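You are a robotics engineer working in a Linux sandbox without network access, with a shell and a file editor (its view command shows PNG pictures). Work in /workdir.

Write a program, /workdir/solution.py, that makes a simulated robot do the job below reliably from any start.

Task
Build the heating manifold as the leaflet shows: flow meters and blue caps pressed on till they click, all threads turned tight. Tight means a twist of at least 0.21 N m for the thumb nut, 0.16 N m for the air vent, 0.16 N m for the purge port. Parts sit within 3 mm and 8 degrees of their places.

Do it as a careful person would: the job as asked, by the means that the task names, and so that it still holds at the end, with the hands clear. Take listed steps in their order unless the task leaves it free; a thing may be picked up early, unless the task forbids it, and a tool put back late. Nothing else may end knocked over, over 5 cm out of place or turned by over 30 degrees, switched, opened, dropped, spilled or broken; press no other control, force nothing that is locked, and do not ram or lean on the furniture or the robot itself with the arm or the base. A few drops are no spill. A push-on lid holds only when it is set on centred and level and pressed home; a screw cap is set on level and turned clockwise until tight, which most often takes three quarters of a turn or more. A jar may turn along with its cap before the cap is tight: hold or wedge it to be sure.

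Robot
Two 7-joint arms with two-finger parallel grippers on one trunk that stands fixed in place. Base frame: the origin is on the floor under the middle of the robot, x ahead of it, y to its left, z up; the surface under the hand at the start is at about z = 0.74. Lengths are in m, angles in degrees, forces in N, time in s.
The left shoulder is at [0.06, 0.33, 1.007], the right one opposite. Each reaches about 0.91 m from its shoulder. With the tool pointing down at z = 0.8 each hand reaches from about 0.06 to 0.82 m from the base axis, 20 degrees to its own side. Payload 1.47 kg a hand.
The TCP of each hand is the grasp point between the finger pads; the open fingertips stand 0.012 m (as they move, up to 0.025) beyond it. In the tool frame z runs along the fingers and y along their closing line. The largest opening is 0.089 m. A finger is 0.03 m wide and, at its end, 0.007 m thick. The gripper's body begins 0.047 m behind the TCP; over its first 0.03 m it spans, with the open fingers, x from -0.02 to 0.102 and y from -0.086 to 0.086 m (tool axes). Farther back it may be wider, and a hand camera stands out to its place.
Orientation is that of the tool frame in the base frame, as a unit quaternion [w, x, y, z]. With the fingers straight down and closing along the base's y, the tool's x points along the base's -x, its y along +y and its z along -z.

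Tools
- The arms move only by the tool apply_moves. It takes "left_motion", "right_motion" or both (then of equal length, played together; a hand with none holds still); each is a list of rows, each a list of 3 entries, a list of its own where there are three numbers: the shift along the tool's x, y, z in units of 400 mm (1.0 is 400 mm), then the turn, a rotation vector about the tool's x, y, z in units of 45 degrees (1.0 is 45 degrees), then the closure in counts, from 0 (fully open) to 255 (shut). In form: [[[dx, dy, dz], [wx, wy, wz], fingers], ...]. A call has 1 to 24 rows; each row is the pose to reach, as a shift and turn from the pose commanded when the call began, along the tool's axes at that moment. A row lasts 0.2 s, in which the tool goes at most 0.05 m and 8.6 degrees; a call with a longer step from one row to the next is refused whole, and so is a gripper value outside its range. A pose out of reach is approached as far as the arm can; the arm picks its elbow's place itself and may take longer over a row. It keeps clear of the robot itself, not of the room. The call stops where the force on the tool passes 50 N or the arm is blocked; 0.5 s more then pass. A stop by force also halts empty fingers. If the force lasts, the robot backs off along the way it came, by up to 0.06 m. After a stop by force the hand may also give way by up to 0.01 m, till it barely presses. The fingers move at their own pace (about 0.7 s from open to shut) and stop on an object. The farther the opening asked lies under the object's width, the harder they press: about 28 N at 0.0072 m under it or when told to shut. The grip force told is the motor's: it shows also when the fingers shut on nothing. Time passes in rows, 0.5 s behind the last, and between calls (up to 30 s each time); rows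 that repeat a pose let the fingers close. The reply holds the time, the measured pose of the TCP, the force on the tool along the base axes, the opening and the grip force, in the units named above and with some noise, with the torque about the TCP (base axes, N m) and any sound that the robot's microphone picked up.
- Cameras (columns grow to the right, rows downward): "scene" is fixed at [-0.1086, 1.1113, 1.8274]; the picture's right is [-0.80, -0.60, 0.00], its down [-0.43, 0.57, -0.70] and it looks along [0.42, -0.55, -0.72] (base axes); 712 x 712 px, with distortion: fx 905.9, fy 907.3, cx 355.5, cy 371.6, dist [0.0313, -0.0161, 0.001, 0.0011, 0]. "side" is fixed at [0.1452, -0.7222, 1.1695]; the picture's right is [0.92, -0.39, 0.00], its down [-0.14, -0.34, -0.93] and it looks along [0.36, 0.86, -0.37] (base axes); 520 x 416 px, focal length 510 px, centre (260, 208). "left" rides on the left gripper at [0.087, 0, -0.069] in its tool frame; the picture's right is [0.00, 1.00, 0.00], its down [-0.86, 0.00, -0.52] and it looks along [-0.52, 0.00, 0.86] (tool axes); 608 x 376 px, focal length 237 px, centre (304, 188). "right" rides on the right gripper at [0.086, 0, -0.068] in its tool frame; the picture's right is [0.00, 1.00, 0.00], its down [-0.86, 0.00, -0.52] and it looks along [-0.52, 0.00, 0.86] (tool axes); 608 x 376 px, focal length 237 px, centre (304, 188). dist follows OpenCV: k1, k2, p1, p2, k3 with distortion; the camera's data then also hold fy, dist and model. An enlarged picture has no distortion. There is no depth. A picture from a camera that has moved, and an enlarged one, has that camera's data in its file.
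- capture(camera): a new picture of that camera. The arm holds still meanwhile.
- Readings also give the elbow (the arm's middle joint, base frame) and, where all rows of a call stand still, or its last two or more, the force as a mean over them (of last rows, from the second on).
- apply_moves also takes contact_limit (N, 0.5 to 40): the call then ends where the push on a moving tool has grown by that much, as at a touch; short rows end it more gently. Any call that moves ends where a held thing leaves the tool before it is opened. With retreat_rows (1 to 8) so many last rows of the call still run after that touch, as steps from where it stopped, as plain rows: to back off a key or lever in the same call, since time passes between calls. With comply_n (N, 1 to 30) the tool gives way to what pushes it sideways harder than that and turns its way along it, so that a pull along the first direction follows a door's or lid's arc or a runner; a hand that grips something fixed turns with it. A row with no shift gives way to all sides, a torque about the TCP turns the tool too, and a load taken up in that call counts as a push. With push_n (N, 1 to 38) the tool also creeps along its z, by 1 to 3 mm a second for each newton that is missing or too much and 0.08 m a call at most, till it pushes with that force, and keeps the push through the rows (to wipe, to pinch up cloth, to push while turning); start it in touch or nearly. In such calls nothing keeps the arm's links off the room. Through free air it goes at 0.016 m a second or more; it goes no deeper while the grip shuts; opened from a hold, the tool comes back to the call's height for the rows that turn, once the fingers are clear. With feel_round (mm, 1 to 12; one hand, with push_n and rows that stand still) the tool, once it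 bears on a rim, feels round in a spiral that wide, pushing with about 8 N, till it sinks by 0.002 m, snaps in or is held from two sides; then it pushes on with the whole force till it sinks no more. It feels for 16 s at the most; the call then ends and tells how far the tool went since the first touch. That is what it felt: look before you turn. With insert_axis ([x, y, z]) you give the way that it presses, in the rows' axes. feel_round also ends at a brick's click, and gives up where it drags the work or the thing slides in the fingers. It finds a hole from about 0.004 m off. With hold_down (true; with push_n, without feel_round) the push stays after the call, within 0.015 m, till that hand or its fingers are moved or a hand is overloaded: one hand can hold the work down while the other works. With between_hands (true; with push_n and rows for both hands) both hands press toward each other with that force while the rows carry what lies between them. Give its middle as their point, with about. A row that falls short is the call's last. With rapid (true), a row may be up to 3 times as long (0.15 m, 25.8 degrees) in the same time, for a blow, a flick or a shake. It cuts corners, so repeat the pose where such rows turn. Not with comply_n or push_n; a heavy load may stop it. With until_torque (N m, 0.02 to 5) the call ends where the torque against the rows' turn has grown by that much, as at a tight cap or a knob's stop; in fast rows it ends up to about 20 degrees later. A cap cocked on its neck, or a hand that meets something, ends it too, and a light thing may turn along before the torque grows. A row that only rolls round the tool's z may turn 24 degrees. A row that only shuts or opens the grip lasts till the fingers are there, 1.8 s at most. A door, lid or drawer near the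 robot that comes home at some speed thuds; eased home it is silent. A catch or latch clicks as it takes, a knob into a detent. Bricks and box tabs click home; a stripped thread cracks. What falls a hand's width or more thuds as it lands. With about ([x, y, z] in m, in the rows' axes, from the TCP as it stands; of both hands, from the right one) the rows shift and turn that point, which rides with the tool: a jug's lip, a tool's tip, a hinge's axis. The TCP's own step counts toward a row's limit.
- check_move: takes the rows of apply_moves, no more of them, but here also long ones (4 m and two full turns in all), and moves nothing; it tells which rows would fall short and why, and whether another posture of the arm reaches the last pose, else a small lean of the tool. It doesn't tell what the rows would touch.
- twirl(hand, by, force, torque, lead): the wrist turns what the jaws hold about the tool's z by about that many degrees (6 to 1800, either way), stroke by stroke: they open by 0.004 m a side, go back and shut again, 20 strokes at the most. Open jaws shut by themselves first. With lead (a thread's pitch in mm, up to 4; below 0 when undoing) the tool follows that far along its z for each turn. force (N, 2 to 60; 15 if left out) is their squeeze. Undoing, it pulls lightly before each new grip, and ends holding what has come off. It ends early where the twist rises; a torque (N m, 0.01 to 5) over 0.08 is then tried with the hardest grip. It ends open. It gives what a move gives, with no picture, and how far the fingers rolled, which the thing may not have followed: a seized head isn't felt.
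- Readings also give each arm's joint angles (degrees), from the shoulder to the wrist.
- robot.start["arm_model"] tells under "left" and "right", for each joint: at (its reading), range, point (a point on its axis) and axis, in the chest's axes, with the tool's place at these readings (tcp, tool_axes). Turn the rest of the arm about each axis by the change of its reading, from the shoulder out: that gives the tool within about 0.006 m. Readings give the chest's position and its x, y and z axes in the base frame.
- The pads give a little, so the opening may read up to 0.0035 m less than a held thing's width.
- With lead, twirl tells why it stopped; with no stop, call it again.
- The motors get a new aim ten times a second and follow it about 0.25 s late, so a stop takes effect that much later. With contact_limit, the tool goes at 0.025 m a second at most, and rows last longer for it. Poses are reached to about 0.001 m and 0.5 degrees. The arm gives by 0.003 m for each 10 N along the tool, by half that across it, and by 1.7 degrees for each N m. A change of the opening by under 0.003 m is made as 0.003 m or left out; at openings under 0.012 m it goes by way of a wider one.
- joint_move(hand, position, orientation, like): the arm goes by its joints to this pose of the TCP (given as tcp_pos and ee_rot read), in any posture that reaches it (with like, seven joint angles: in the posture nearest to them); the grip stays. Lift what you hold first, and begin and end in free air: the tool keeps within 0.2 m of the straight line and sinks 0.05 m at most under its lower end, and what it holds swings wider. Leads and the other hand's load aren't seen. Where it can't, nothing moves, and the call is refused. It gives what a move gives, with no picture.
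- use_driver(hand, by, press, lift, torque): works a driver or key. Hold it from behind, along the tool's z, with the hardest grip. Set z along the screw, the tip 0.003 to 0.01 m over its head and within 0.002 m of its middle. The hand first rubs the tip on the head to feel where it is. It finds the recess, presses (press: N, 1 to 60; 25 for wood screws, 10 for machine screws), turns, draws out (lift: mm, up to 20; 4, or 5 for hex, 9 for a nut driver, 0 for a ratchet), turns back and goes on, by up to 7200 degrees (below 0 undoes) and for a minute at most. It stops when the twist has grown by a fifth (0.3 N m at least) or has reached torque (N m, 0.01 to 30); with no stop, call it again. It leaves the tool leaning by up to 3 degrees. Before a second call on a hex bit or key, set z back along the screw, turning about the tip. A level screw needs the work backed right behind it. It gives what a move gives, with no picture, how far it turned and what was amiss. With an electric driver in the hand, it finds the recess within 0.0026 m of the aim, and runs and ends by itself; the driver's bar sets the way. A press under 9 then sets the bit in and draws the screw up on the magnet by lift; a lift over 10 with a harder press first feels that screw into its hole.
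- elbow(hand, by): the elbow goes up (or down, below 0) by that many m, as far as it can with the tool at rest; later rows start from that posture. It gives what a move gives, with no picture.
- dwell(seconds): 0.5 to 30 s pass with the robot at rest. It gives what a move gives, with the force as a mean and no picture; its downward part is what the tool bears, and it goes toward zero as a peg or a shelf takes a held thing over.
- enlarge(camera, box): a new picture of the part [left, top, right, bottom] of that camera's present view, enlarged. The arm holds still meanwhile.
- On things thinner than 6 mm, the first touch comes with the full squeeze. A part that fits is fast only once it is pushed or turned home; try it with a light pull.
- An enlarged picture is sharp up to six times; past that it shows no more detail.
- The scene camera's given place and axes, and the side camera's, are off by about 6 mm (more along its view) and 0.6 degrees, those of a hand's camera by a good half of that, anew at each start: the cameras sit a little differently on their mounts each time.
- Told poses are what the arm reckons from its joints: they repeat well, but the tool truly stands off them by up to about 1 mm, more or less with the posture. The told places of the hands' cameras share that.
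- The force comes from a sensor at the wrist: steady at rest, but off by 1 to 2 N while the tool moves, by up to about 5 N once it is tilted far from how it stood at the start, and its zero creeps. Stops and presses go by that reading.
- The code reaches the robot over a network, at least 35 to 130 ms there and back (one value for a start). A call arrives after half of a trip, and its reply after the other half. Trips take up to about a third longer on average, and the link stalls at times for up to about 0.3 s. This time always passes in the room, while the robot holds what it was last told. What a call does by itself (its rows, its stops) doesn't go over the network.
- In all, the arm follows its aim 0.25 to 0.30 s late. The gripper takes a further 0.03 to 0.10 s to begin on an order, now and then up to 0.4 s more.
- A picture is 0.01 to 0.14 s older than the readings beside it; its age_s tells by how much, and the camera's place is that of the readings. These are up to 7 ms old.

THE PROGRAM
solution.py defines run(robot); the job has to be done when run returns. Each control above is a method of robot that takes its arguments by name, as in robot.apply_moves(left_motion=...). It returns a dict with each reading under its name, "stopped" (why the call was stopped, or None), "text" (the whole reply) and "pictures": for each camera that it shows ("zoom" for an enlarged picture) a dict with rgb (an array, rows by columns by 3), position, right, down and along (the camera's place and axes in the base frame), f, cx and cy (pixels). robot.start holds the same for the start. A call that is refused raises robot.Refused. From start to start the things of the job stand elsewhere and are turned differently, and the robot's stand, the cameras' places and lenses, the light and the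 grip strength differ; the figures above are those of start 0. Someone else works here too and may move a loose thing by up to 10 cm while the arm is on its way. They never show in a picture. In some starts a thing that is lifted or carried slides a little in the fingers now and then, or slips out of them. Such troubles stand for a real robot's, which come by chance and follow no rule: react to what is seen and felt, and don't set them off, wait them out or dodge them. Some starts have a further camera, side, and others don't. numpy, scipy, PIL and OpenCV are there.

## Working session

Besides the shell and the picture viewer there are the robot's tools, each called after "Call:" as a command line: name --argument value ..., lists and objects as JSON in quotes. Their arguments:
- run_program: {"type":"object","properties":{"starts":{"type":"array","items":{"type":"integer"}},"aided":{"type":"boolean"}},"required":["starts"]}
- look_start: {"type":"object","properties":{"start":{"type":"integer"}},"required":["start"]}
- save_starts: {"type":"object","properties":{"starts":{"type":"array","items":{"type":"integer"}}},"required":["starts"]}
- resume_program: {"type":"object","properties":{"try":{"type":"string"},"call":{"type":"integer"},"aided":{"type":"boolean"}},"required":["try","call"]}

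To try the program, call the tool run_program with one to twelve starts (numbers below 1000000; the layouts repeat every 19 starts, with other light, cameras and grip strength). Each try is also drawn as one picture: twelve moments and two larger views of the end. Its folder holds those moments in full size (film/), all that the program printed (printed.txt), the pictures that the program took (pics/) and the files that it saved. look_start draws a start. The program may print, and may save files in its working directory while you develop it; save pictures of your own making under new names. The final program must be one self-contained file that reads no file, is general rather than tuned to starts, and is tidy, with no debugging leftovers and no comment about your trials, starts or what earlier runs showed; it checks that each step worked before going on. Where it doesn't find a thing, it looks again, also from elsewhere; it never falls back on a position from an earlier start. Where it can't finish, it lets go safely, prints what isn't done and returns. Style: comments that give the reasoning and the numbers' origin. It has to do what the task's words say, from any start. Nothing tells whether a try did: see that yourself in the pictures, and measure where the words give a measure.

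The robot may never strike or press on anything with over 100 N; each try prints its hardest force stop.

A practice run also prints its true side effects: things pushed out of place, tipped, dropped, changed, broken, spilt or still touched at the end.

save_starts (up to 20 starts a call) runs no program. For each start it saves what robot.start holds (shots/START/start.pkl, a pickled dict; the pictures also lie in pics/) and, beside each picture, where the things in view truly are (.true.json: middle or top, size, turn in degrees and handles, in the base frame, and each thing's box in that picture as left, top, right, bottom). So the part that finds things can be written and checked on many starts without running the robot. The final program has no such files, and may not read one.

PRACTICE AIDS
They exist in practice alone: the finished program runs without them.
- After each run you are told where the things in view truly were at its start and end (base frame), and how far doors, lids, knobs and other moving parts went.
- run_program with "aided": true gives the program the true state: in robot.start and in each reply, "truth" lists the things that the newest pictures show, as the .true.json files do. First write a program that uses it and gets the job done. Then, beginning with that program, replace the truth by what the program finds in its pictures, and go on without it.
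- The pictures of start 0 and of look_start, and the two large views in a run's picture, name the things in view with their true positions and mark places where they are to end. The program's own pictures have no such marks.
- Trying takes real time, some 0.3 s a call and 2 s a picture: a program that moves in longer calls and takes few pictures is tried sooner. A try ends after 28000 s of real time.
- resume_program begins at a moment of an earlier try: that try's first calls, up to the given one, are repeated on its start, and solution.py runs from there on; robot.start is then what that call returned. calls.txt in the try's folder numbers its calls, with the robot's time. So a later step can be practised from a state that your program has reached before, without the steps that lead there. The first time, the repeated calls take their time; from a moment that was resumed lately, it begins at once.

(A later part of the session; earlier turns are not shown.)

```bash
cd /workdir && wc -l src/*.py && ls dev
```

```text
   80 src/a_base.py
  192 src/b_shapes.py
  232 src/c_fit.py
  232 src/c_search.py
  193 src/d_hand.py
  256 src/e_plan.py
  177 src/f_bench.py
  398 src/g_work.py
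 1760 total
bias.py
collect.py
quant.py
surv.py
trace.py
```

```bash
cd /workdir && cat src/a_base.py src/b_shapes.py
```

```text
"""Builds the heating manifold that the leaflet shows.

Lengths are in mm, angles in degrees and forces in N.  The world frame is the
base frame with z counted from the table top.  A pose is a 4 x 4 matrix.
"""
from collections import Counter
from contextlib import suppress
from copy import copy
from functools import cache, cached_property
from itertools import chain, cycle, product
from typing import NamedTuple

import cv2
import numpy as np
from numpy.linalg import inv, norm
from scipy import ndimage
from scipy.spatial import ConvexHull
from scipy.spatial.transform import Rotation

TABLE = np.array([0.0, 0.0, 740.0])     # the world's origin in the base frame (task text)
UP = np.array([0.0, 0.0, 1.0])


class Trouble(Exception):
    """A step did not go as planned; the caller looks again and tries anew."""


# ------------------------------------------------------------------ geometry

def pose(at=(0, 0, 0), rotation=np.eye(3)):
    result = np.eye(4)
    result[:3, :3], result[:3, 3] = rotation, at
    return result


def turn(x=0, y=0, z=0):
    """The pose that turns by this rotation vector."""
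    return pose(rotation=Rotation.from_rotvec([x, y, z], degrees=True).as_matrix())


def shift(x=0, y=0, z=0):
    return pose((x, y, z))


def carry(frame, points):
    """Points given in a frame, expressed in that frame's parent."""
    return np.asarray(points) @ frame[:3, :3].T + frame[:3, 3]


def rotation_vector(frame):
    return Rotation.from_matrix(frame[:3, :3]).as_rotvec(degrees=True)


def heading(vector):
    return np.degrees(np.arctan2(vector[1], vector[0]))


def angle_between(a, b):
    return np.degrees(np.arctan2(norm(np.cross(a, b)), np.dot(a, b)))


def wrap(angle):
    return (angle + 180) % 360 - 180


def swing(a, b):
    """The shortest turn that takes direction a to direction b, as a rotation vector."""
    axis = np.cross(a, b)
    return axis / (norm(axis) + 1e-12) * angle_between(a, b)


def tool_pose(at, yaw, tilt=0):
    """Fingers down, the camera behind them as seen along yaw; tilt raises the camera."""
    return shift(*at) @ turn(z=yaw) @ turn(y=tilt + 180)


def lean_and_yaw(tool):
    """Splits a tool's orientation into its lean from straight down and its yaw."""
    lean = swing(-UP, tool[:3, 2])
    return lean, heading(-(turn(*-lean) @ tool)[:3, 0])


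# -------------------------------------------------------------------- shapes
# Every thing is a few convex solids.  Their sizes were measured in close pictures.

MATERIALS = ('table', 'brass', 'steel', 'red', 'blue', 'black', 'sheet', 'wood', 'paper', 'hole', 'unsure')


class Solid:
    def __init__(self, material, corners):
        self.material, self.corners = MATERIALS.index(material), np.array(corners, float)
        planes = ConvexHull(self.corners).equations
        self.planes = planes[np.unique(planes.round(3), axis=0, return_index=True)[1]]
        self.middle = (self.corners.min(0) + self.corners.max(0)) / 2
        self.radius = norm(self.corners - self.middle, axis=1).max()


def box(material, xs, ys, zs, at=np.eye(4)):
    return Solid(material, carry(at, [(x, y, z) for x in xs for y in ys for z in zs]))


def lathe(material, *profile, sides=24, at=np.eye(4)):
    """A solid of revolution from (radius, height) pairs; with six sides, a flat faces x."""
    angles = (np.arange(sides) + 0.5) * 2 * np.pi / sides
    return Solid(material, carry(at, [(r * np.cos(a), r * np.sin(a), z) for r, z in profile for a in angles]))


def rod(material, radius, low, high, **options):
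    return lathe(material, (radius, low), (radius, high), **options)


def hole(radius, height, at=np.eye(4)):
    """A hole shows as a dark disc on the face that it opens in."""
    return rod('hole', radius, height - 0.05, height + 0.05, at=at)


def cast(origin, rays, things):
    """For each ray: how far along it the first solid is, which one that is, and its material."""
    reach = np.full(len(rays), np.inf)
    struck, material = np.full(len(rays), None), np.zeros(len(rays), int)
    squares = (rays ** 2).sum(1)
    for thing in things:
        start, local = carry(inv(thing.pose), origin), rays @ thing.pose[:3, :3]
        for solid in thing.kind.solids:
            gap = solid.middle - start
            near = np.flatnonzero(gap @ gap - (local @ gap) ** 2 / squares < solid.radius ** 2)
            if not len(near):
                continue
            rate = local[near] @ solid.planes[:, :3].T + 1e-12
            meet = -(solid.planes[:, :3] @ start + solid.planes[:, 3]) / rate
            enter = np.where(rate < 0, meet, -np.inf).max(1)
            first = (enter > 0) & (enter < np.where(rate > 0, meet, np.inf).min(1)) & (enter < reach[near])
            near = near[first]
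            reach[near], struck[near], material[near] = enter[first], solid, solid.material
    return reach, struck, material


def grid(xs, ys):
    return np.stack(np.meshgrid(xs, ys, indexing='ij'), -1).reshape(-1, 2)


class Kind:
    """What all things of one name share.

    Round parts have their foot at the origin and their axis along z; long ones lie along y.
    rests gives the ways that it can rest on the table as turns about y, the usual one first.
    """

    def __init__(self, name, solids, count=1, long=False, rests=(0,)):
        self.name, self.solids, self.count, self.long = name, solids, count, long
        self.corners = np.vstack([solid.corners for solid in solids])
        self.low, self.high = self.corners.min(0), self.corners.max(0)
        self.middle = np.array([0, 0, (self.low[2] + self.high[2]) / 2])
        self.radius = norm(self.corners - self.middle, axis=1).max()
        turned = [turn(y=angle) @ shift(*-self.middle) for angle in rests]
        self.rests = [shift(z=-carry(rest, self.corners)[:, 2].min()) @ rest for rest in turned]


def lies(at):
    """Whether a thing at this pose is on its side."""
    return abs(at[2, 2]) < 0.7


class Thing:
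    def __init__(self, kind, at):
        self.kind, self.pose = kind, at
        self.perched = False        # it happens to rest on another thing
        self.host = None            # the thing that it was put in or on
        self.step = None            # the step of the leaflet that it has completed
        self.doubts = 0             # how often it was not there when a hand came for it
        self.moves = 0              # how often it has been put down on its way

    @property
    def middle(self):
        return carry(self.pose, self.kind.middle)

    @property
    def axis(self):
        return self.pose[:3, 2]

    @property
    def corners(self):
        return carry(self.pose, self.kind.corners)

    def from_above(self, spacing):
        """Points of its upper surface in a square grid, with their materials."""
        low, high = self.corners.min(0), self.corners.max(0)
        spots = grid(*(np.arange(low[i] + (high[i] - low[i]) % spacing / 2, high[i], spacing) for i in (0, 1)))
        eye = self.middle + UP * 1e5
        rays = np.c_[spots, np.zeros(len(spots))] - eye
        reach, _, material = cast(eye, rays, [self])
        seen = np.isfinite(reach)
        return eye + rays[seen] * reach[seen, None], material[seen]


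PORTS = (80, 30, -20, -78)      # along a bar from its middle, from the coloured end on
PORT_TOP = 30                   # over the bar's axis
BAR_SIDEWAYS, BAR_HEIGHT, STUD_OUT, STUD_TOP = 42.3, 32, 122.7, 74      # on the plate
BLOCK_HOLES, BLOCK_TOP = (-90, -30, 30, 90), 18.5


def bar_solids(colour, outward):
    along = turn(x=-90) @ turn(z=90)
    solids = [Solid('steel', [(x * s, y, z * t) for x, z in ((16, 13.5), (15.3, 15.3), (13.5, 16))
                              for y in (-133, 133) for s in (-1, 1) for t in (-1, 1)]),
              box(colour, (-16.3, 16.3), (-107, 107), (-11, 11)),
              rod('brass', 20.8, 133, 147, sides=6, at=along), rod('brass', 20.8, -147, -133, sides=6, at=along),
              lathe(colour, (15, 147), (15, 165), (13, 167), at=along)]
    for y in PORTS:
        solids += [rod('brass', 14.8, 16, 20, at=shift(y=y)), rod('brass', 10.3, 20, PORT_TOP, at=shift(y=y)),
                   hole(7.1, PORT_TOP, shift(y=y))]
    for y in PORTS[:3]:
        outlet = shift(y=y) @ turn(y=90 * outward)
        solids += [rod('brass', 9.3, 16, 23, sides=6, at=outlet), rod(colour, 8, 23, 35, at=outlet)]
    return solids


def plate_solids():
    solids = [box('sheet', (-75, 75), (-150, 150), (0, 4.5))]
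    for end in (shift(y=STUD_OUT), shift(y=-STUD_OUT)):
        solids += [box('steel', (-70, 70), (-10, 10), (4.5, 16), end), rod('steel', 3.8, 16, STUD_TOP, at=end)]
        solids += [box(colour, (side * inner, side * (inner + 5.9)), (-9, 9), (16, 33), end)
                   for colour, side in (('red', -1), ('blue', 1)) for inner in (18.8, 60)]
    return solids


PLATE = Kind('back plate', plate_solids(), long=True)
BLOCK = Kind('wooden block', [box('wood', (-25, 25), (-120, 120), (0, BLOCK_TOP))]
             + [hole(6.9, BLOCK_TOP, shift(y=y)) for y in BLOCK_HOLES], 2, long=True)
LEAFLET = Kind('leaflet', [box('paper', (0, 2), (-210, 210), (0, 297), turn(y=30)),
                           box('unsure', (6, 230), (-210, 210), (0, 2))], long=True)
SUPPLY = Kind('supply bar', bar_solids('red', -1), long=True)
RETURN = Kind('return bar', bar_solids('blue', 1), long=True)
STRAP = Kind('clamp strap', [box('steel', (-10, 10), (-60, 60), (0, 10)), hole(5.5, 10)], 2, long=True)
NUT = Kind('thumb nut', [rod('brass', 9, 0, 4), rod('brass', 14.7, 4, 14), hole(4.5, 14), hole(5, 0)],
           2, rests=(0, 90, 180))
METER = Kind('flow meter', [lathe('brass', (5, 0), (6, 1), (6, 12)), rod('brass', 11.8, 12, 20, sides=6),
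                            rod('steel', 7.5, 20, 55), rod('black', 7.5, 55, 58)], 3, rests=(94, 0, 180))
RING = Kind('lock ring', [rod('red', 12.7, 0, 12), rod('unsure', 8.2, -0.1, 12.1)], 3, rests=(0, 90))
INSERT = Kind('valve insert', [lathe('brass', (5, 0), (6, 1), (6, 12)), lathe('brass', (9.4, 12), (9.4, 22), (8.4, 23)),
                               rod('steel', 2.5, 23, 28)], 3, rests=(0, 90))
CAP = Kind('valve cap', [lathe('blue', (15, 0), (15, 29), (13, 31)), hole(11, 0)], 3, rests=(0, 90, 180))
PURGE = Kind('purge port', [rod('brass', 5.6, 0, 10), rod('steel', 9, 10, 19), rod('steel', 15, 19, 33, sides=6),
                            rod('black', 13, 33, 48)], rests=(90, 0, 180))
VENT = Kind('air vent', [rod('brass', 5.7, 0, 10), rod('brass', 11, 10, 16, sides=6),
                         lathe('brass', (12, 16), (15, 19), (15, 54), (13, 56)), rod('red', 5, 56, 64)],
            rests=(90, 0))
MOUNT = Kind('arm mount', [rod('unsure', 75, 0, 380)])
LARGE = (PLATE, LEAFLET, SUPPLY, RETURN, BLOCK)
KINDS = (*LARGE, STRAP, VENT, METER, PURGE, CAP, NUT, RING, INSERT)


def tongue(half_width, ys, zs, radius):
    """A plate with rounded corners, as the fingers are made of."""
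    arc = np.linspace(0, np.pi / 2, 5)
    return Solid('black', [(side * (half_width - radius + radius * np.cos(a)), y, z)
                           for a in arc for side in (-1, 1) for y in ys
                           for z in (zs[1] - radius + radius * np.sin(a), zs[0] + radius - radius * np.sin(a))])


# A finger, from the middle of its pad's face at the height of its tip: pad, plate, rib and linkage.
FINGER = Kind('finger', [tongue(14.89, (0, 2.13), (-39.6, -1.59), 4.07), tongue(15.39, (2.13, 6.96), (-40, 0), 4.18),
                         tongue(7.37, (6, 13.93), (-50, -7.39), 7.36), box('unsure', (-17, 17), (1, 50), (-80, -37))])


def fingertip(opening):
    """How far the tips stand beyond the TCP: they swing on links 55 mm long."""
    return 12 + np.sqrt(55 ** 2 - (opening / 2 - 8.98) ** 2) - 42.04


def fingers(tool, opening):
    return [Thing(FINGER, tool @ turn(z=side) @ shift(0, opening / 2, fingertip(opening))) for side in (0, 180)]
```

```bash
cd /workdir && cat src/c_fit.py src/c_search.py
```

```text
# ------------------------------------------------------------------ pictures

# How each material shows, measured against the table's colour in the same picture: the mean and
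# spread of log(red / green), log(blue / green) and log brightness.  Metal has shade and glare.
COLOURS = (
    ('table', (-0.005, 0.005, 0.0), (0.014, 0.022, 0.11)),
    ('table', (0.005, -0.005, -0.3), (0.016, 0.028, 0.17)),
    ('wood', (0.095, -0.05, 0.0), (0.028, 0.04, 0.13)),
    ('wood', (0.16, -0.16, -0.5), (0.035, 0.05, 0.3)),
    ('brass', (0.2, -0.62, -0.6), (0.055, 0.18, 0.25)),
    ('brass', (0.07, -0.39, -0.12), (0.06, 0.15, 0.2)),
    ('brass', (-0.1, 0.02, 0.27), (0.035, 0.15, 0.11)),
    ('steel', (-0.115, 0.25, 0.28), (0.027, 0.04, 0.12)),
    ('steel', (-0.08, 0.18, -0.2), (0.035, 0.055, 0.3)),
    ('sheet', (-0.105, 0.245, -0.52), (0.018, 0.028, 0.16)),
    ('red', (0.75, 0.05, -1.0), (0.25, 0.1, 0.35)),
    ('blue', (-0.39, 0.72, -0.72), (0.14, 0.13, 0.33)),
    ('black', (-0.06, 0.17, -1.15), (0.045, 0.08, 0.35)),
    ('hole', (0.13, -0.25, -0.9), (0.11, 0.28, 0.43)),
    ('paper', (-0.085, 0.18, 0.09), (0.035, 0.04, 0.26)))
CLIPPED = 240


def tint(colours):
    logs = np.log(np.asarray(colours, np.float32) + 10)     # the 10 calms the grain of dark pixels
    return np.stack([logs[..., 0] - logs[..., 1], logs[..., 2] - logs[..., 1], logs[..., 1]], -1)


def table_tint(images):
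    """The table's colour in a camera's pictures: the middle one of their tan pixels."""
    colours = np.vstack([image[::4, ::4].reshape(-1, 3) for image in images])
    tints = tint(colours)
    tan = (abs(tints - (0.15, -0.35, 5.2)) < (0.15, 0.17, 0.5)).all(1)
    return np.r_[np.median(tints[tan & (colours[:, 0] < CLIPPED), 0]), np.median(tints[tan, 1:], 0)]


class View:
    """A picture from a hand's camera, with how the hand stood."""

    def __init__(self, picture, hand):
        self.image = cv2.GaussianBlur(np.asarray(picture['rgb'], np.float32), (0, 0), 0.9)
        self.size = np.array(self.image.shape[1::-1])
        self.focal = picture['f']
        self.centre = np.array([picture['cx'], picture['cy']]) - 0.5    # told from the pixel's corner
        self.hand, self.tool, self.opening = hand, hand.pose, hand.opening

    @property
    def camera(self):
        return self.tool @ self.hand.mount

    @property
    def fingers(self):
        return fingers(self.tool, self.opening)

    def project(self, points):
        """Pixels and depths of points."""
        local = carry(inv(self.camera), points)
        depth = np.maximum(local[..., 2], 1.0)
        return local[..., :2] / depth[..., None] * self.focal + self.centre, depth

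    def inside(self, pixels, margin=0):
        return ((pixels >= margin) & (pixels <= self.size - 1 - margin)).all(-1)

    def cover(self, things, margin=0):
        """For each material, the pixels that solids of it cover, hidden or not."""
        masks = np.zeros((len(MATERIALS), *self.image.shape[:2]), np.uint8)
        for thing in things:
            for solid in thing.kind.solids:
                pixels, depth = self.project(carry(thing.pose, solid.corners))
                if depth.min() > 5:
                    hull = cv2.convexHull(pixels.astype(np.int32))
                    cv2.fillConvexPoly(masks[solid.material], hull, 1)
                    cv2.polylines(masks[solid.material], [hull], True, 1, int(2 * margin * self.focal / depth.mean()) + 1)
        return masks

    @cached_property
    def likeness(self):
        """For each material, whether each pixel could show it (0 to 1): within 20 to 1 of the likeliest."""
        tints, clipped = tint(self.image) - np.float32(self.hand.table_tint), self.image[..., 0] > CLIPPED
        some = tints[::4, ::4]
        table = (norm(some[..., :2], axis=2) < 0.04) | (clipped[::4, ::4] & (abs(some[..., 1]) < 0.03))
        if table.mean() > 0.05:
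            tints[..., 2] -= np.median(some[table, 2])      # each picture is exposed anew
        logs = np.full((len(MATERIALS), *tints.shape[:2]), -99, np.float32)
        for material, mean, spread in COLOURS:
            gaps = (tints - np.float32(mean)) / np.float32(spread)
            gaps[..., 0] *= ~clipped | (gaps[..., 0] > 0)       # a clipped pixel may be redder than it shows
            squares = (gaps ** 2).sum(2)
            index = MATERIALS.index(material)
            logs[index] = np.maximum(logs[index], -6.5 * np.log1p(squares / 10) - np.log(spread).sum())
        likeness = 1 / (1 + np.exp(np.minimum(logs.max(0) - logs - 3, 30)))
        hole, paper = MATERIALS.index('hole'), MATERIALS.index('paper')
        likeness[hole] = np.maximum(likeness[hole], 0.5)                        # it may show what is under it
        likeness[paper] = np.maximum(likeness[paper], 0.5 * (1 - likeness[0]))  # it is printed in all colours
        return likeness

    def cast(self, pixels, things):
        camera = self.camera
        rays = np.c_[(pixels - self.centre) / self.focal, np.ones(len(pixels))] @ camera[:3, :3].T
        return cast(camera[:3, 3], rays, things)

    def outline(self, things, others):
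        """Points along the things' visible edges between materials, their normals in the picture,
        and which of them border on the table."""
        points, normals, owners = [], [], []
        for thing in things:
            for solid in thing.kind.solids:
                if MATERIALS[solid.material] == 'unsure':
                    continue
                corners = carry(thing.pose, solid.corners)
                pixels, depth = self.project(corners)
                if depth.min() < 20 or (pixels.max(0) < 0).any() or (pixels.min(0) > self.size).any():
                    continue
                hull = cv2.convexHull(pixels.astype(np.float32), returnPoints=False)[:, 0]
                after = np.roll(hull, -1)
                sides = pixels[after] - pixels[hull]
                lengths = norm(sides, axis=1) + 1e-9
                ends = np.cumsum(lengths)
                marks = np.arange(1, ends[-1], np.clip(ends[-1] / 40, 2, 6))
                side = np.searchsorted(ends, marks)
                left = ((ends[side] - marks) / lengths[side])[:, None]
                points.append(corners[hull[side]] * left + corners[after[side]] * (1 - left))
                normals.append((sides[:, ::-1] * [1, -1] / lengths[:, None])[side])
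                owners += [solid] * len(marks)
        if not owners:
            return [], [], []
        points, normals, owners = np.vstack(points), np.vstack(normals), np.array(owners)
        pixels, depth = self.project(points)
        keep = self.inside(pixels, 4)
        points, normals, owners, pixels, depth = (a[keep] for a in (points, normals, owners, pixels, depth))
        _, struck, within = self.cast(pixels - 0.7 * normals, things + others)
        behind, _, without = self.cast(pixels + 1.5 * normals, things + others)
        keep = (struck == owners) & (behind > depth - 0.7) & (within != without) & (without != MATERIALS.index('unsure'))
        return points[keep], normals[keep], without[keep] == 0

    def edges(self, pixels, normals, bordering, width):
        """Offsets along each normal, and how much of an edge lies at each (0 to 1).

        A change of colour counts more than one of brightness, which shadows also make.
        Where the table should begin, a line without its colour behind it is likely print.
        """
        offsets = np.arange(-width - 2, width + 2.01, 0.5)
        spots = (pixels[:, None] + offsets[:, None] * normals[:, None]).astype(np.float32)
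        colours = cv2.remap(self.image, spots, None, cv2.INTER_CUBIC, borderMode=cv2.BORDER_REPLICATE)
        change, hue = colours[:, 2:] - colours[:, :-2], colours[:, 1:-1] + 10
        brighter = (change * hue).sum(2) / norm(hue, axis=2)
        step = np.sqrt(brighter ** 2 + 6 * np.maximum((change ** 2).sum(2) - brighter ** 2, 0))
        before, here, after = step[:, :-2], step[:, 1:-1], step[:, 2:]
        peak = (here >= before) & (here > after)
        between = 0.25 * (before - after) / np.where(peak, before - 2 * here + after, np.inf)
        strength = peak * here ** 2 / (here ** 2 + 10 ** 2)
        if self.hand.table_tint is not None and bordering.any():
            table = cv2.remap(self.likeness[0], spots[bordering], None, cv2.INTER_LINEAR, borderMode=cv2.BORDER_REPLICATE)
            strength[bordering] *= 0.2 + 0.8 * ndimage.maximum_filter1d(table, 9, origin=-4)[:, 2:-2]
        return offsets[2:-2] + between, strength


def align(sights, frame, freedom, scales, worth):
    """The rigid motion that lays outlines best on the pictures' edges.

    sights(motion) lists, for each picture, (view, the moved things, things that may hide them).
    The motion is about frame's origin; freedom is how far it likely goes along and about
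    frame's axes.  Each outline point is drawn to the edges within a scale (mm) of it, from
    coarse to fine.  The points of one picture err alike, so together they count as only
    worth points.  Also returns the share of the outline that found an edge.
    """
    stiffness = 1 / (np.array(freedom, float) ** 2 + 1e-8)
    total, support = np.zeros(6), 0.0
    motion = np.eye(4)
    for scale in scales:
        found = []
        for view, things, others in sights(motion):
            points, normals, bordering = view.outline(things, others)
            if len(points) < 5:
                continue
            pixels, depth = view.project(points)
            density = view.focal / depth
            blur = np.maximum(scale * density, 0.7)
            offsets, strength = view.edges(pixels, normals, bordering, np.ceil(min(2.5 * blur.max(), 80)))
            slope = -((pixels - view.centre) * normals).sum(1) / view.focal
            push = (np.c_[normals, slope] * density[:, None]) @ view.camera[:3, :3].T @ frame[:3, :3]
            arm = carry(inv(frame), points) - total[:3]
            found.append((np.c_[push, np.radians(np.cross(arm, push))], offsets, strength, blur,
                          np.maximum(0.3 * density, 0.7) * np.sqrt(max(len(points) / worth, 1))))
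        if not found:
            return motion, 0.0
        step = np.zeros(6)
        for _ in range(12):
            matrix, pull, trusts = np.diag(stiffness), -stiffness * total, []
            for rates, offsets, strength, blur, noise in found:
                weights = strength * np.exp(-0.5 * ((offsets - (rates @ step)[:, None]) / blur[:, None]) ** 2)
                sums = weights.sum(1)
                trusts.append(sums / (sums + 0.15))
                weighted = rates * (trusts[-1] / noise ** 2)[:, None]
                matrix = matrix + weighted.T @ rates
                pull = pull + weighted.T @ ((weights * offsets).sum(1) / (sums + 1e-9))
            step = np.linalg.solve(matrix, pull)
        total, support = total + step, np.concatenate(trusts).mean()
        motion = frame @ shift(*total[:3]) @ turn(*total[3:]) @ inv(frame)
    return motion, support


def fit(things, views, others, freedom, scales, frame=None):
    """Moves the things, as one body, to where the views show them; returns the support."""
    def sights(motion):
        moved = [Thing(thing.kind, motion @ thing.pose) for thing in things]
        return [(view, moved, list(others) + view.fingers) for view in views]

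    motion, support = align(sights, shift(*things[0].middle) if frame is None else frame, freedom, scales, 15)
    for thing in things:
        thing.pose = motion @ thing.pose
    return support


def calibrate(hand, views):
    """Corrects the camera's place on the hand so that the fingers stand where they show.

    It is told to within a few mm and some tenths of a degree (task text).
    """
    for view in views:
        view.tool = np.eye(4)

    def sights(motion):
        return [(view, [Thing(FINGER, motion @ finger.pose) for finger in view.fingers], []) for view in views]

    motion, support = align(sights, hand.mount, (3, 3, 4, 0.3, 0.3, 0.3), (4, 3, 2, 1, 0.5, 0.3), np.inf)
    # Seen from four sides, a part shows that the fingers alone give a camera that is 0.75 mm
    # too near the tool's axis and is pitched 0.1 degrees short.
    hand.mount = shift(0.75, 0, 25) @ turn(y=0.1) @ shift(z=-25) @ inv(motion) @ hand.mount
    return support


# ------------------------------------------------------------ finding things

def look_down(view, images, spots, height):
    """The values of the view's images at these spots of a level plane; zero outside the picture."""
    pixels, _ = view.project(np.concatenate([spots, np.full((*spots.shape[:2], 1), height)], 2))
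    return [cv2.remap(image, np.clip(pixels, -9, 9999).astype(np.float32), None, cv2.INTER_LINEAR) for image in images]


def plan(area, cell):
    """The spots of a grid over an area, which is given by its lowest and highest x and y."""
    return np.stack(np.meshgrid(*(np.arange(*ends, cell) for ends in np.transpose(area)), indexing='ij'), -1)


def find_table(views):
    """The area of the table top, from the rows and columns in which its colour shows.

    The floor has that colour too, so the near end is put where the robot's own stand ends.
    """
    spots = plan([(400, -900), (1100, 1200)], 5)
    bare = sum(look_down(view, [(view.likeness[0] - 0.5) * ~view.cover(view.fingers, 2).any(0)], spots, 0)[0]
               for view in views) > 0.1
    columns = np.flatnonzero(bare[:80].mean(0) > 0.75)
    rows = np.flatnonzero(bare[:, columns].mean(1) > 0.5)
    return np.array([(180, spots[0, columns[0], 1]), spots[rows[-1], columns[-1]]], float) + [(0, 10), (-35, -10)]


def unexplained(view, known):
    """For each pixel, how far the known things leave it open (0 to 1)."""
    masks = view.cover(known, 1.5)
    explained = (masks * view.likeness).max(0)
    printed = masks[[MATERIALS.index('paper'), MATERIALS.index('unsure')]].any(0)
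    return cv2.erode(1 - explained, np.ones((2, 2))) * ~(printed | view.cover(view.fingers, 1).any(0))


def template(kind, rest, cell):
    """80 points of a resting thing's upper surface and 30 of the table round it, with their materials."""
    thing = Thing(kind, rest)
    points, materials = thing.from_above(cell)
    # Rare materials count for more, since they tell which way round a thing is.
    weights = np.bincount(materials)[materials] ** -0.5 * (materials != MATERIALS.index('unsure'))
    chosen = np.searchsorted(np.cumsum(weights), (np.arange(80) + 0.5) / 80 * weights.sum())
    rim = (thing.corners[:, None, :2] + 2 * cell * np.array([(1, 0), (0, 1), (-1, 0), (0, -1)])).reshape(-1, 2)
    rim = rim[ConvexHull(rim).vertices]
    rim = np.vstack([rim, rim[0]])
    along = np.r_[0, np.cumsum(norm(np.diff(rim, axis=0), axis=1))]
    marks = np.arange(30) / 30 * along[-1]
    rim = np.c_[np.interp(marks, along, rim[:, 0]), np.interp(marks, along, rim[:, 1]), np.zeros(30)]
    return np.vstack([points[chosen], rim]), np.r_[materials[chosen], np.zeros(30, int)]


def suspects(kind, rests, views, openness, area):
    """The poses at which the kind's templates best match the colours that the views show."""
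    cell = float(np.clip(kind.radius / 25, 2.5, 6))
    spots, found = plan(area + [(0, 0), (100 * (kind is LEAFLET), 0)], cell), []     # it hides the table's end

    @cache
    def layer(material, height):
        votes, weights = sum(np.array(look_down(view, [(view.likeness[material] - 0.5) * weight, weight], spots, height))
                             for view, weight in zip(views, openness))
        return 2 * votes / (weights + 0.2)

    for rest in rests:
        points, materials = template(kind, rest, cell)
        keys, layers = np.unique(np.c_[materials, np.round(points[:, 2] / 2 / cell)].astype(int), axis=0, return_inverse=True)
        maps = np.array([layer(material, level * 2 * cell) for material, level in keys], np.float32)
        rows, columns = np.nonzero(ndimage.maximum_filter(maps[1:].max(0), 5) > 0.3)
        border = int(abs(points).max() * 1.5 / cell) + 2
        maps = np.pad(maps, ((0, 0), (border, border), (border, border)))
        strides = np.array(maps.strides) // maps.itemsize
        starts = (rows + border) * strides[1] + columns + border
        yaws = (np.arange(-45, 46, 3) if kind is LEAFLET else np.arange(0, 360, 6) if kind.long
                else np.arange(0, 360, 15) if lies(rest) else [0])
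        scores = np.zeros((len(yaws), len(rows)), np.float32)
        for row, yaw in zip(scores, yaws):
            for offset in np.c_[layers, np.round(carry(turn(z=yaw), points)[:, :2] / cell)].astype(int) @ strides:
                row += maps.ravel()[starts + offset]
        best = scores.max(0) / len(points)
        for _ in range(kind.count + (2 if kind.long else 8)):
            if not (best > 0.2).any():
                break
            peak = best.argmax()
            at = spots[rows[peak], columns[peak]]
            found.append(Thing(kind, shift(*at) @ turn(z=yaws[scores[:, peak].argmax()]) @ rest))
            best[norm(spots[rows, columns] - at, axis=1) < np.clip(kind.radius, 20, 60)] = -1
    return found


def neighbours(thing, others, gap=150):
    return [other for other in others if other is not thing
            and norm(other.middle - thing.middle) < other.kind.radius + thing.kind.radius + gap]


def agreement(thing, views, others):
    """How well the views' colours bear the thing out (0 to 1), and how much of it they show.

    It must have its own colours, other ones than the place would have without it, and end
    where it should: 2 to 6 mm outside its outline the surroundings show.
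    """
    others = neighbours(thing, others)
    hits, counts, shown = np.zeros(3), np.zeros(3), 0
    for view in views:
        pixels, depth = view.project(thing.corners)
        if depth.min() < 10 or not view.inside(pixels).any():
            continue
        step = max(np.ptp(pixels, axis=0).max() / 50, 1)
        rim = np.ceil(max(6 * view.focal / depth.mean(), 5) / step)
        xs, ys = (np.arange(low, high, step) for low, high in zip(pixels.min(0) - rim * step, pixels.max(0) + rim * step))
        pixels = grid(xs, ys).round()
        reach, _, material = view.cast(pixels, [thing])
        before, _, behind = view.cast(pixels, others + view.fingers)
        apart = ndimage.distance_transform_edt(np.isinf(reach).reshape(len(xs), -1)).ravel()
        on = np.isfinite(reach) & (material != MATERIALS.index('unsure'))
        front = on & (reach < before) & view.inside(pixels)
        around = (apart > rim / 3) & (apart <= rim) & (behind != MATERIALS.index('unsure')) & view.inside(pixels)
        shown += front.sum() / max(on.sum(), 1)
        for index, (part, expected) in enumerate(((front, material), (around, behind), (front, behind))):
            columns, rows = pixels[part].astype(int).T
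            hits[index] += view.likeness[expected[part], rows, columns].sum()
            counts[index] += part.sum()
    own, surroundings, anyway = hits / np.maximum(counts, 1)
    return own * surroundings * min((1 - anyway) / 0.4, 1), shown


def settle(thing, views, others, play=6):
    """Fits a resting thing from at most about play mm off; returns the support.

    One that lies on another thing may also be higher or lower than thought, and slanted.
    """
    views = [view for view in views if view.inside(view.project(thing.corners)[0]).any()]
    scales = [scale for scale in (8, 4, 2, 1, 0.5) if scale <= play * 0.7]
    loose = 2 * thing.perched
    return fit([thing], views, neighbours(thing, others), (play, play, loose, loose, loose, play), scales)


def sureness(thing, views, others, play):
    """Fits a resting thing to the views, and returns how well they then bear it out (0 to 1).

    Real things mostly score 0.4 to 0.8, chance likenesses under 0.3.  One with evenly
    spaced holes looks much the same one hole further on, so those places are tried too.
    """
    def score(guess):
        support = settle(guess, views, others, play)
        colour, shown = agreement(guess, views, others)
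        return colour * support * min(shown / min(0.6, 40 / guess.kind.radius), 1), guess.pose

    others = [other for other in others if other is not thing]
    scores = [score(copy(thing))]
    for pitch in {SUPPLY: (-50, 50), RETURN: (-50, 50), BLOCK: (-60, 60)}.get(thing.kind, ()):
        scores.append(score(Thing(thing.kind, scores[0][1] @ shift(y=pitch))))
    best, thing.pose = max(scores, key=lambda pair: pair[0])
    return best


def perch(thing, others):
    """Raises a small thing onto whatever long thing is under its middle."""
    supports = [other for other in others if other.kind.long and other.kind is not LEAFLET]
    drop = cast(thing.middle * (1, 1, 0) + UP * 200, -UP[None], supports)[0][0]
    if np.isfinite(drop) and thing.kind.radius < 100:
        thing.pose, thing.perched = shift(z=200 - drop) @ thing.pose, True
    return thing


def lacking(kind, things):
    return sum(thing.kind is kind for thing in things) < kind.count


def find(kinds, views, known, area, former=None):
    """Adds to known the things of these kinds that it lacks and the views show, the surest first.

    What is found explains its pixels away, so a further round may bring out more.
    With former, things are known to have been elsewhere and may have tumbled.  Those places
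    are tried too, but count for less if a close look has failed to show the thing there.
    """
    kinds = [kind for kind in kinds if lacking(kind, known)]
    openness = [unexplained(view, known) for view in views] if kinds else []
    judged = []
    for kind in kinds:
        earlier = [thing for thing in former or () if thing.kind is kind and not thing.host]
        guesses = suspects(kind, kind.rests[:1] if former is None else kind.rests, views, openness, area)
        for thing in [copy(old) for old in earlier] + [perch(guess, known) for guess in guesses]:
            if agreement(thing, views, known)[0] > 0.15:
                score = sureness(thing, views, known, 12 if kind.long else 6)
                for old in earlier:
                    if norm(old.middle - thing.middle) < 5:
                        score, thing.doubts = score - 0.12 * old.doubts, old.doubts
                judged.append((score, thing))
    found = []
    for score, thing in sorted(judged, key=lambda pair: -pair[0]):
        thing.dbg = score
        # Doubtful ones wait for a round in which nothing better is found.
        if (score > (0.35 if found else 0.25) and lacking(thing.kind, known)
                and not any(overlap(thing, other) for other in known)):
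            known.append(thing)
            found.append(thing)
        elif not any(overlap(thing, other) for other in known): REJ.append(thing)
    return found + find(kinds, views, known, area, former) if found else []
REJ=[]


def identify(thing, views, others):
    """The likeliest way that a thing rests near where it seems to be, from close views; and how sure that is."""
    area = thing.middle[:2] + np.array([[-45], [45]])
    guesses = suspects(thing.kind, thing.kind.rests, views, [unexplained(view, others) for view in views], area)
    guesses += [Thing(thing.kind, shift(*guess.middle) @ turn(z=180) @ shift(*-guess.middle) @ guess.pose)
                for guess in guesses if lies(guess.pose)]
    judged = [(sureness(guess, views, others, 6), guess) for guess in [copy(thing)] + [perch(guess, others) for guess in guesses]
              if agreement(guess, views, others)[0] > 0.15]
    DBG[:] = sorted([(s, round(angle_between(g.axis, UP)), round(heading(g.axis))) for s, g in judged], reverse=True)[:4]
    return max(judged, key=lambda pair: pair[0], default=(0, thing))
DBG=[]


def as_one(group):
    """A thing with its riders, as the only one of a kind of its own."""
    solids = [Solid(MATERIALS[solid.material], carry(inv(group[0].pose) @ thing.pose, solid.corners))
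              for thing in group for solid in thing.kind.solids]
    return Thing(Kind(group[0].kind.name, solids, long=True), group[0].pose)


def overlap(one, other):
    """Whether two things would take up the same room."""
    for thing, holder in ((one, other), (other, one)):
        middles = carry(inv(holder.pose) @ thing.pose, [solid.middle for solid in thing.kind.solids])
        if any((middles @ solid.planes[:, :3].T + solid.planes[:, 3]).max(1).min() < 2 for solid in holder.kind.solids):
            return True
    return False


def lies_on(upper, lower):
    return upper.perched and upper is not lower and np.isfinite(cast(upper.middle, -UP[None], [lower])[0][0])
```

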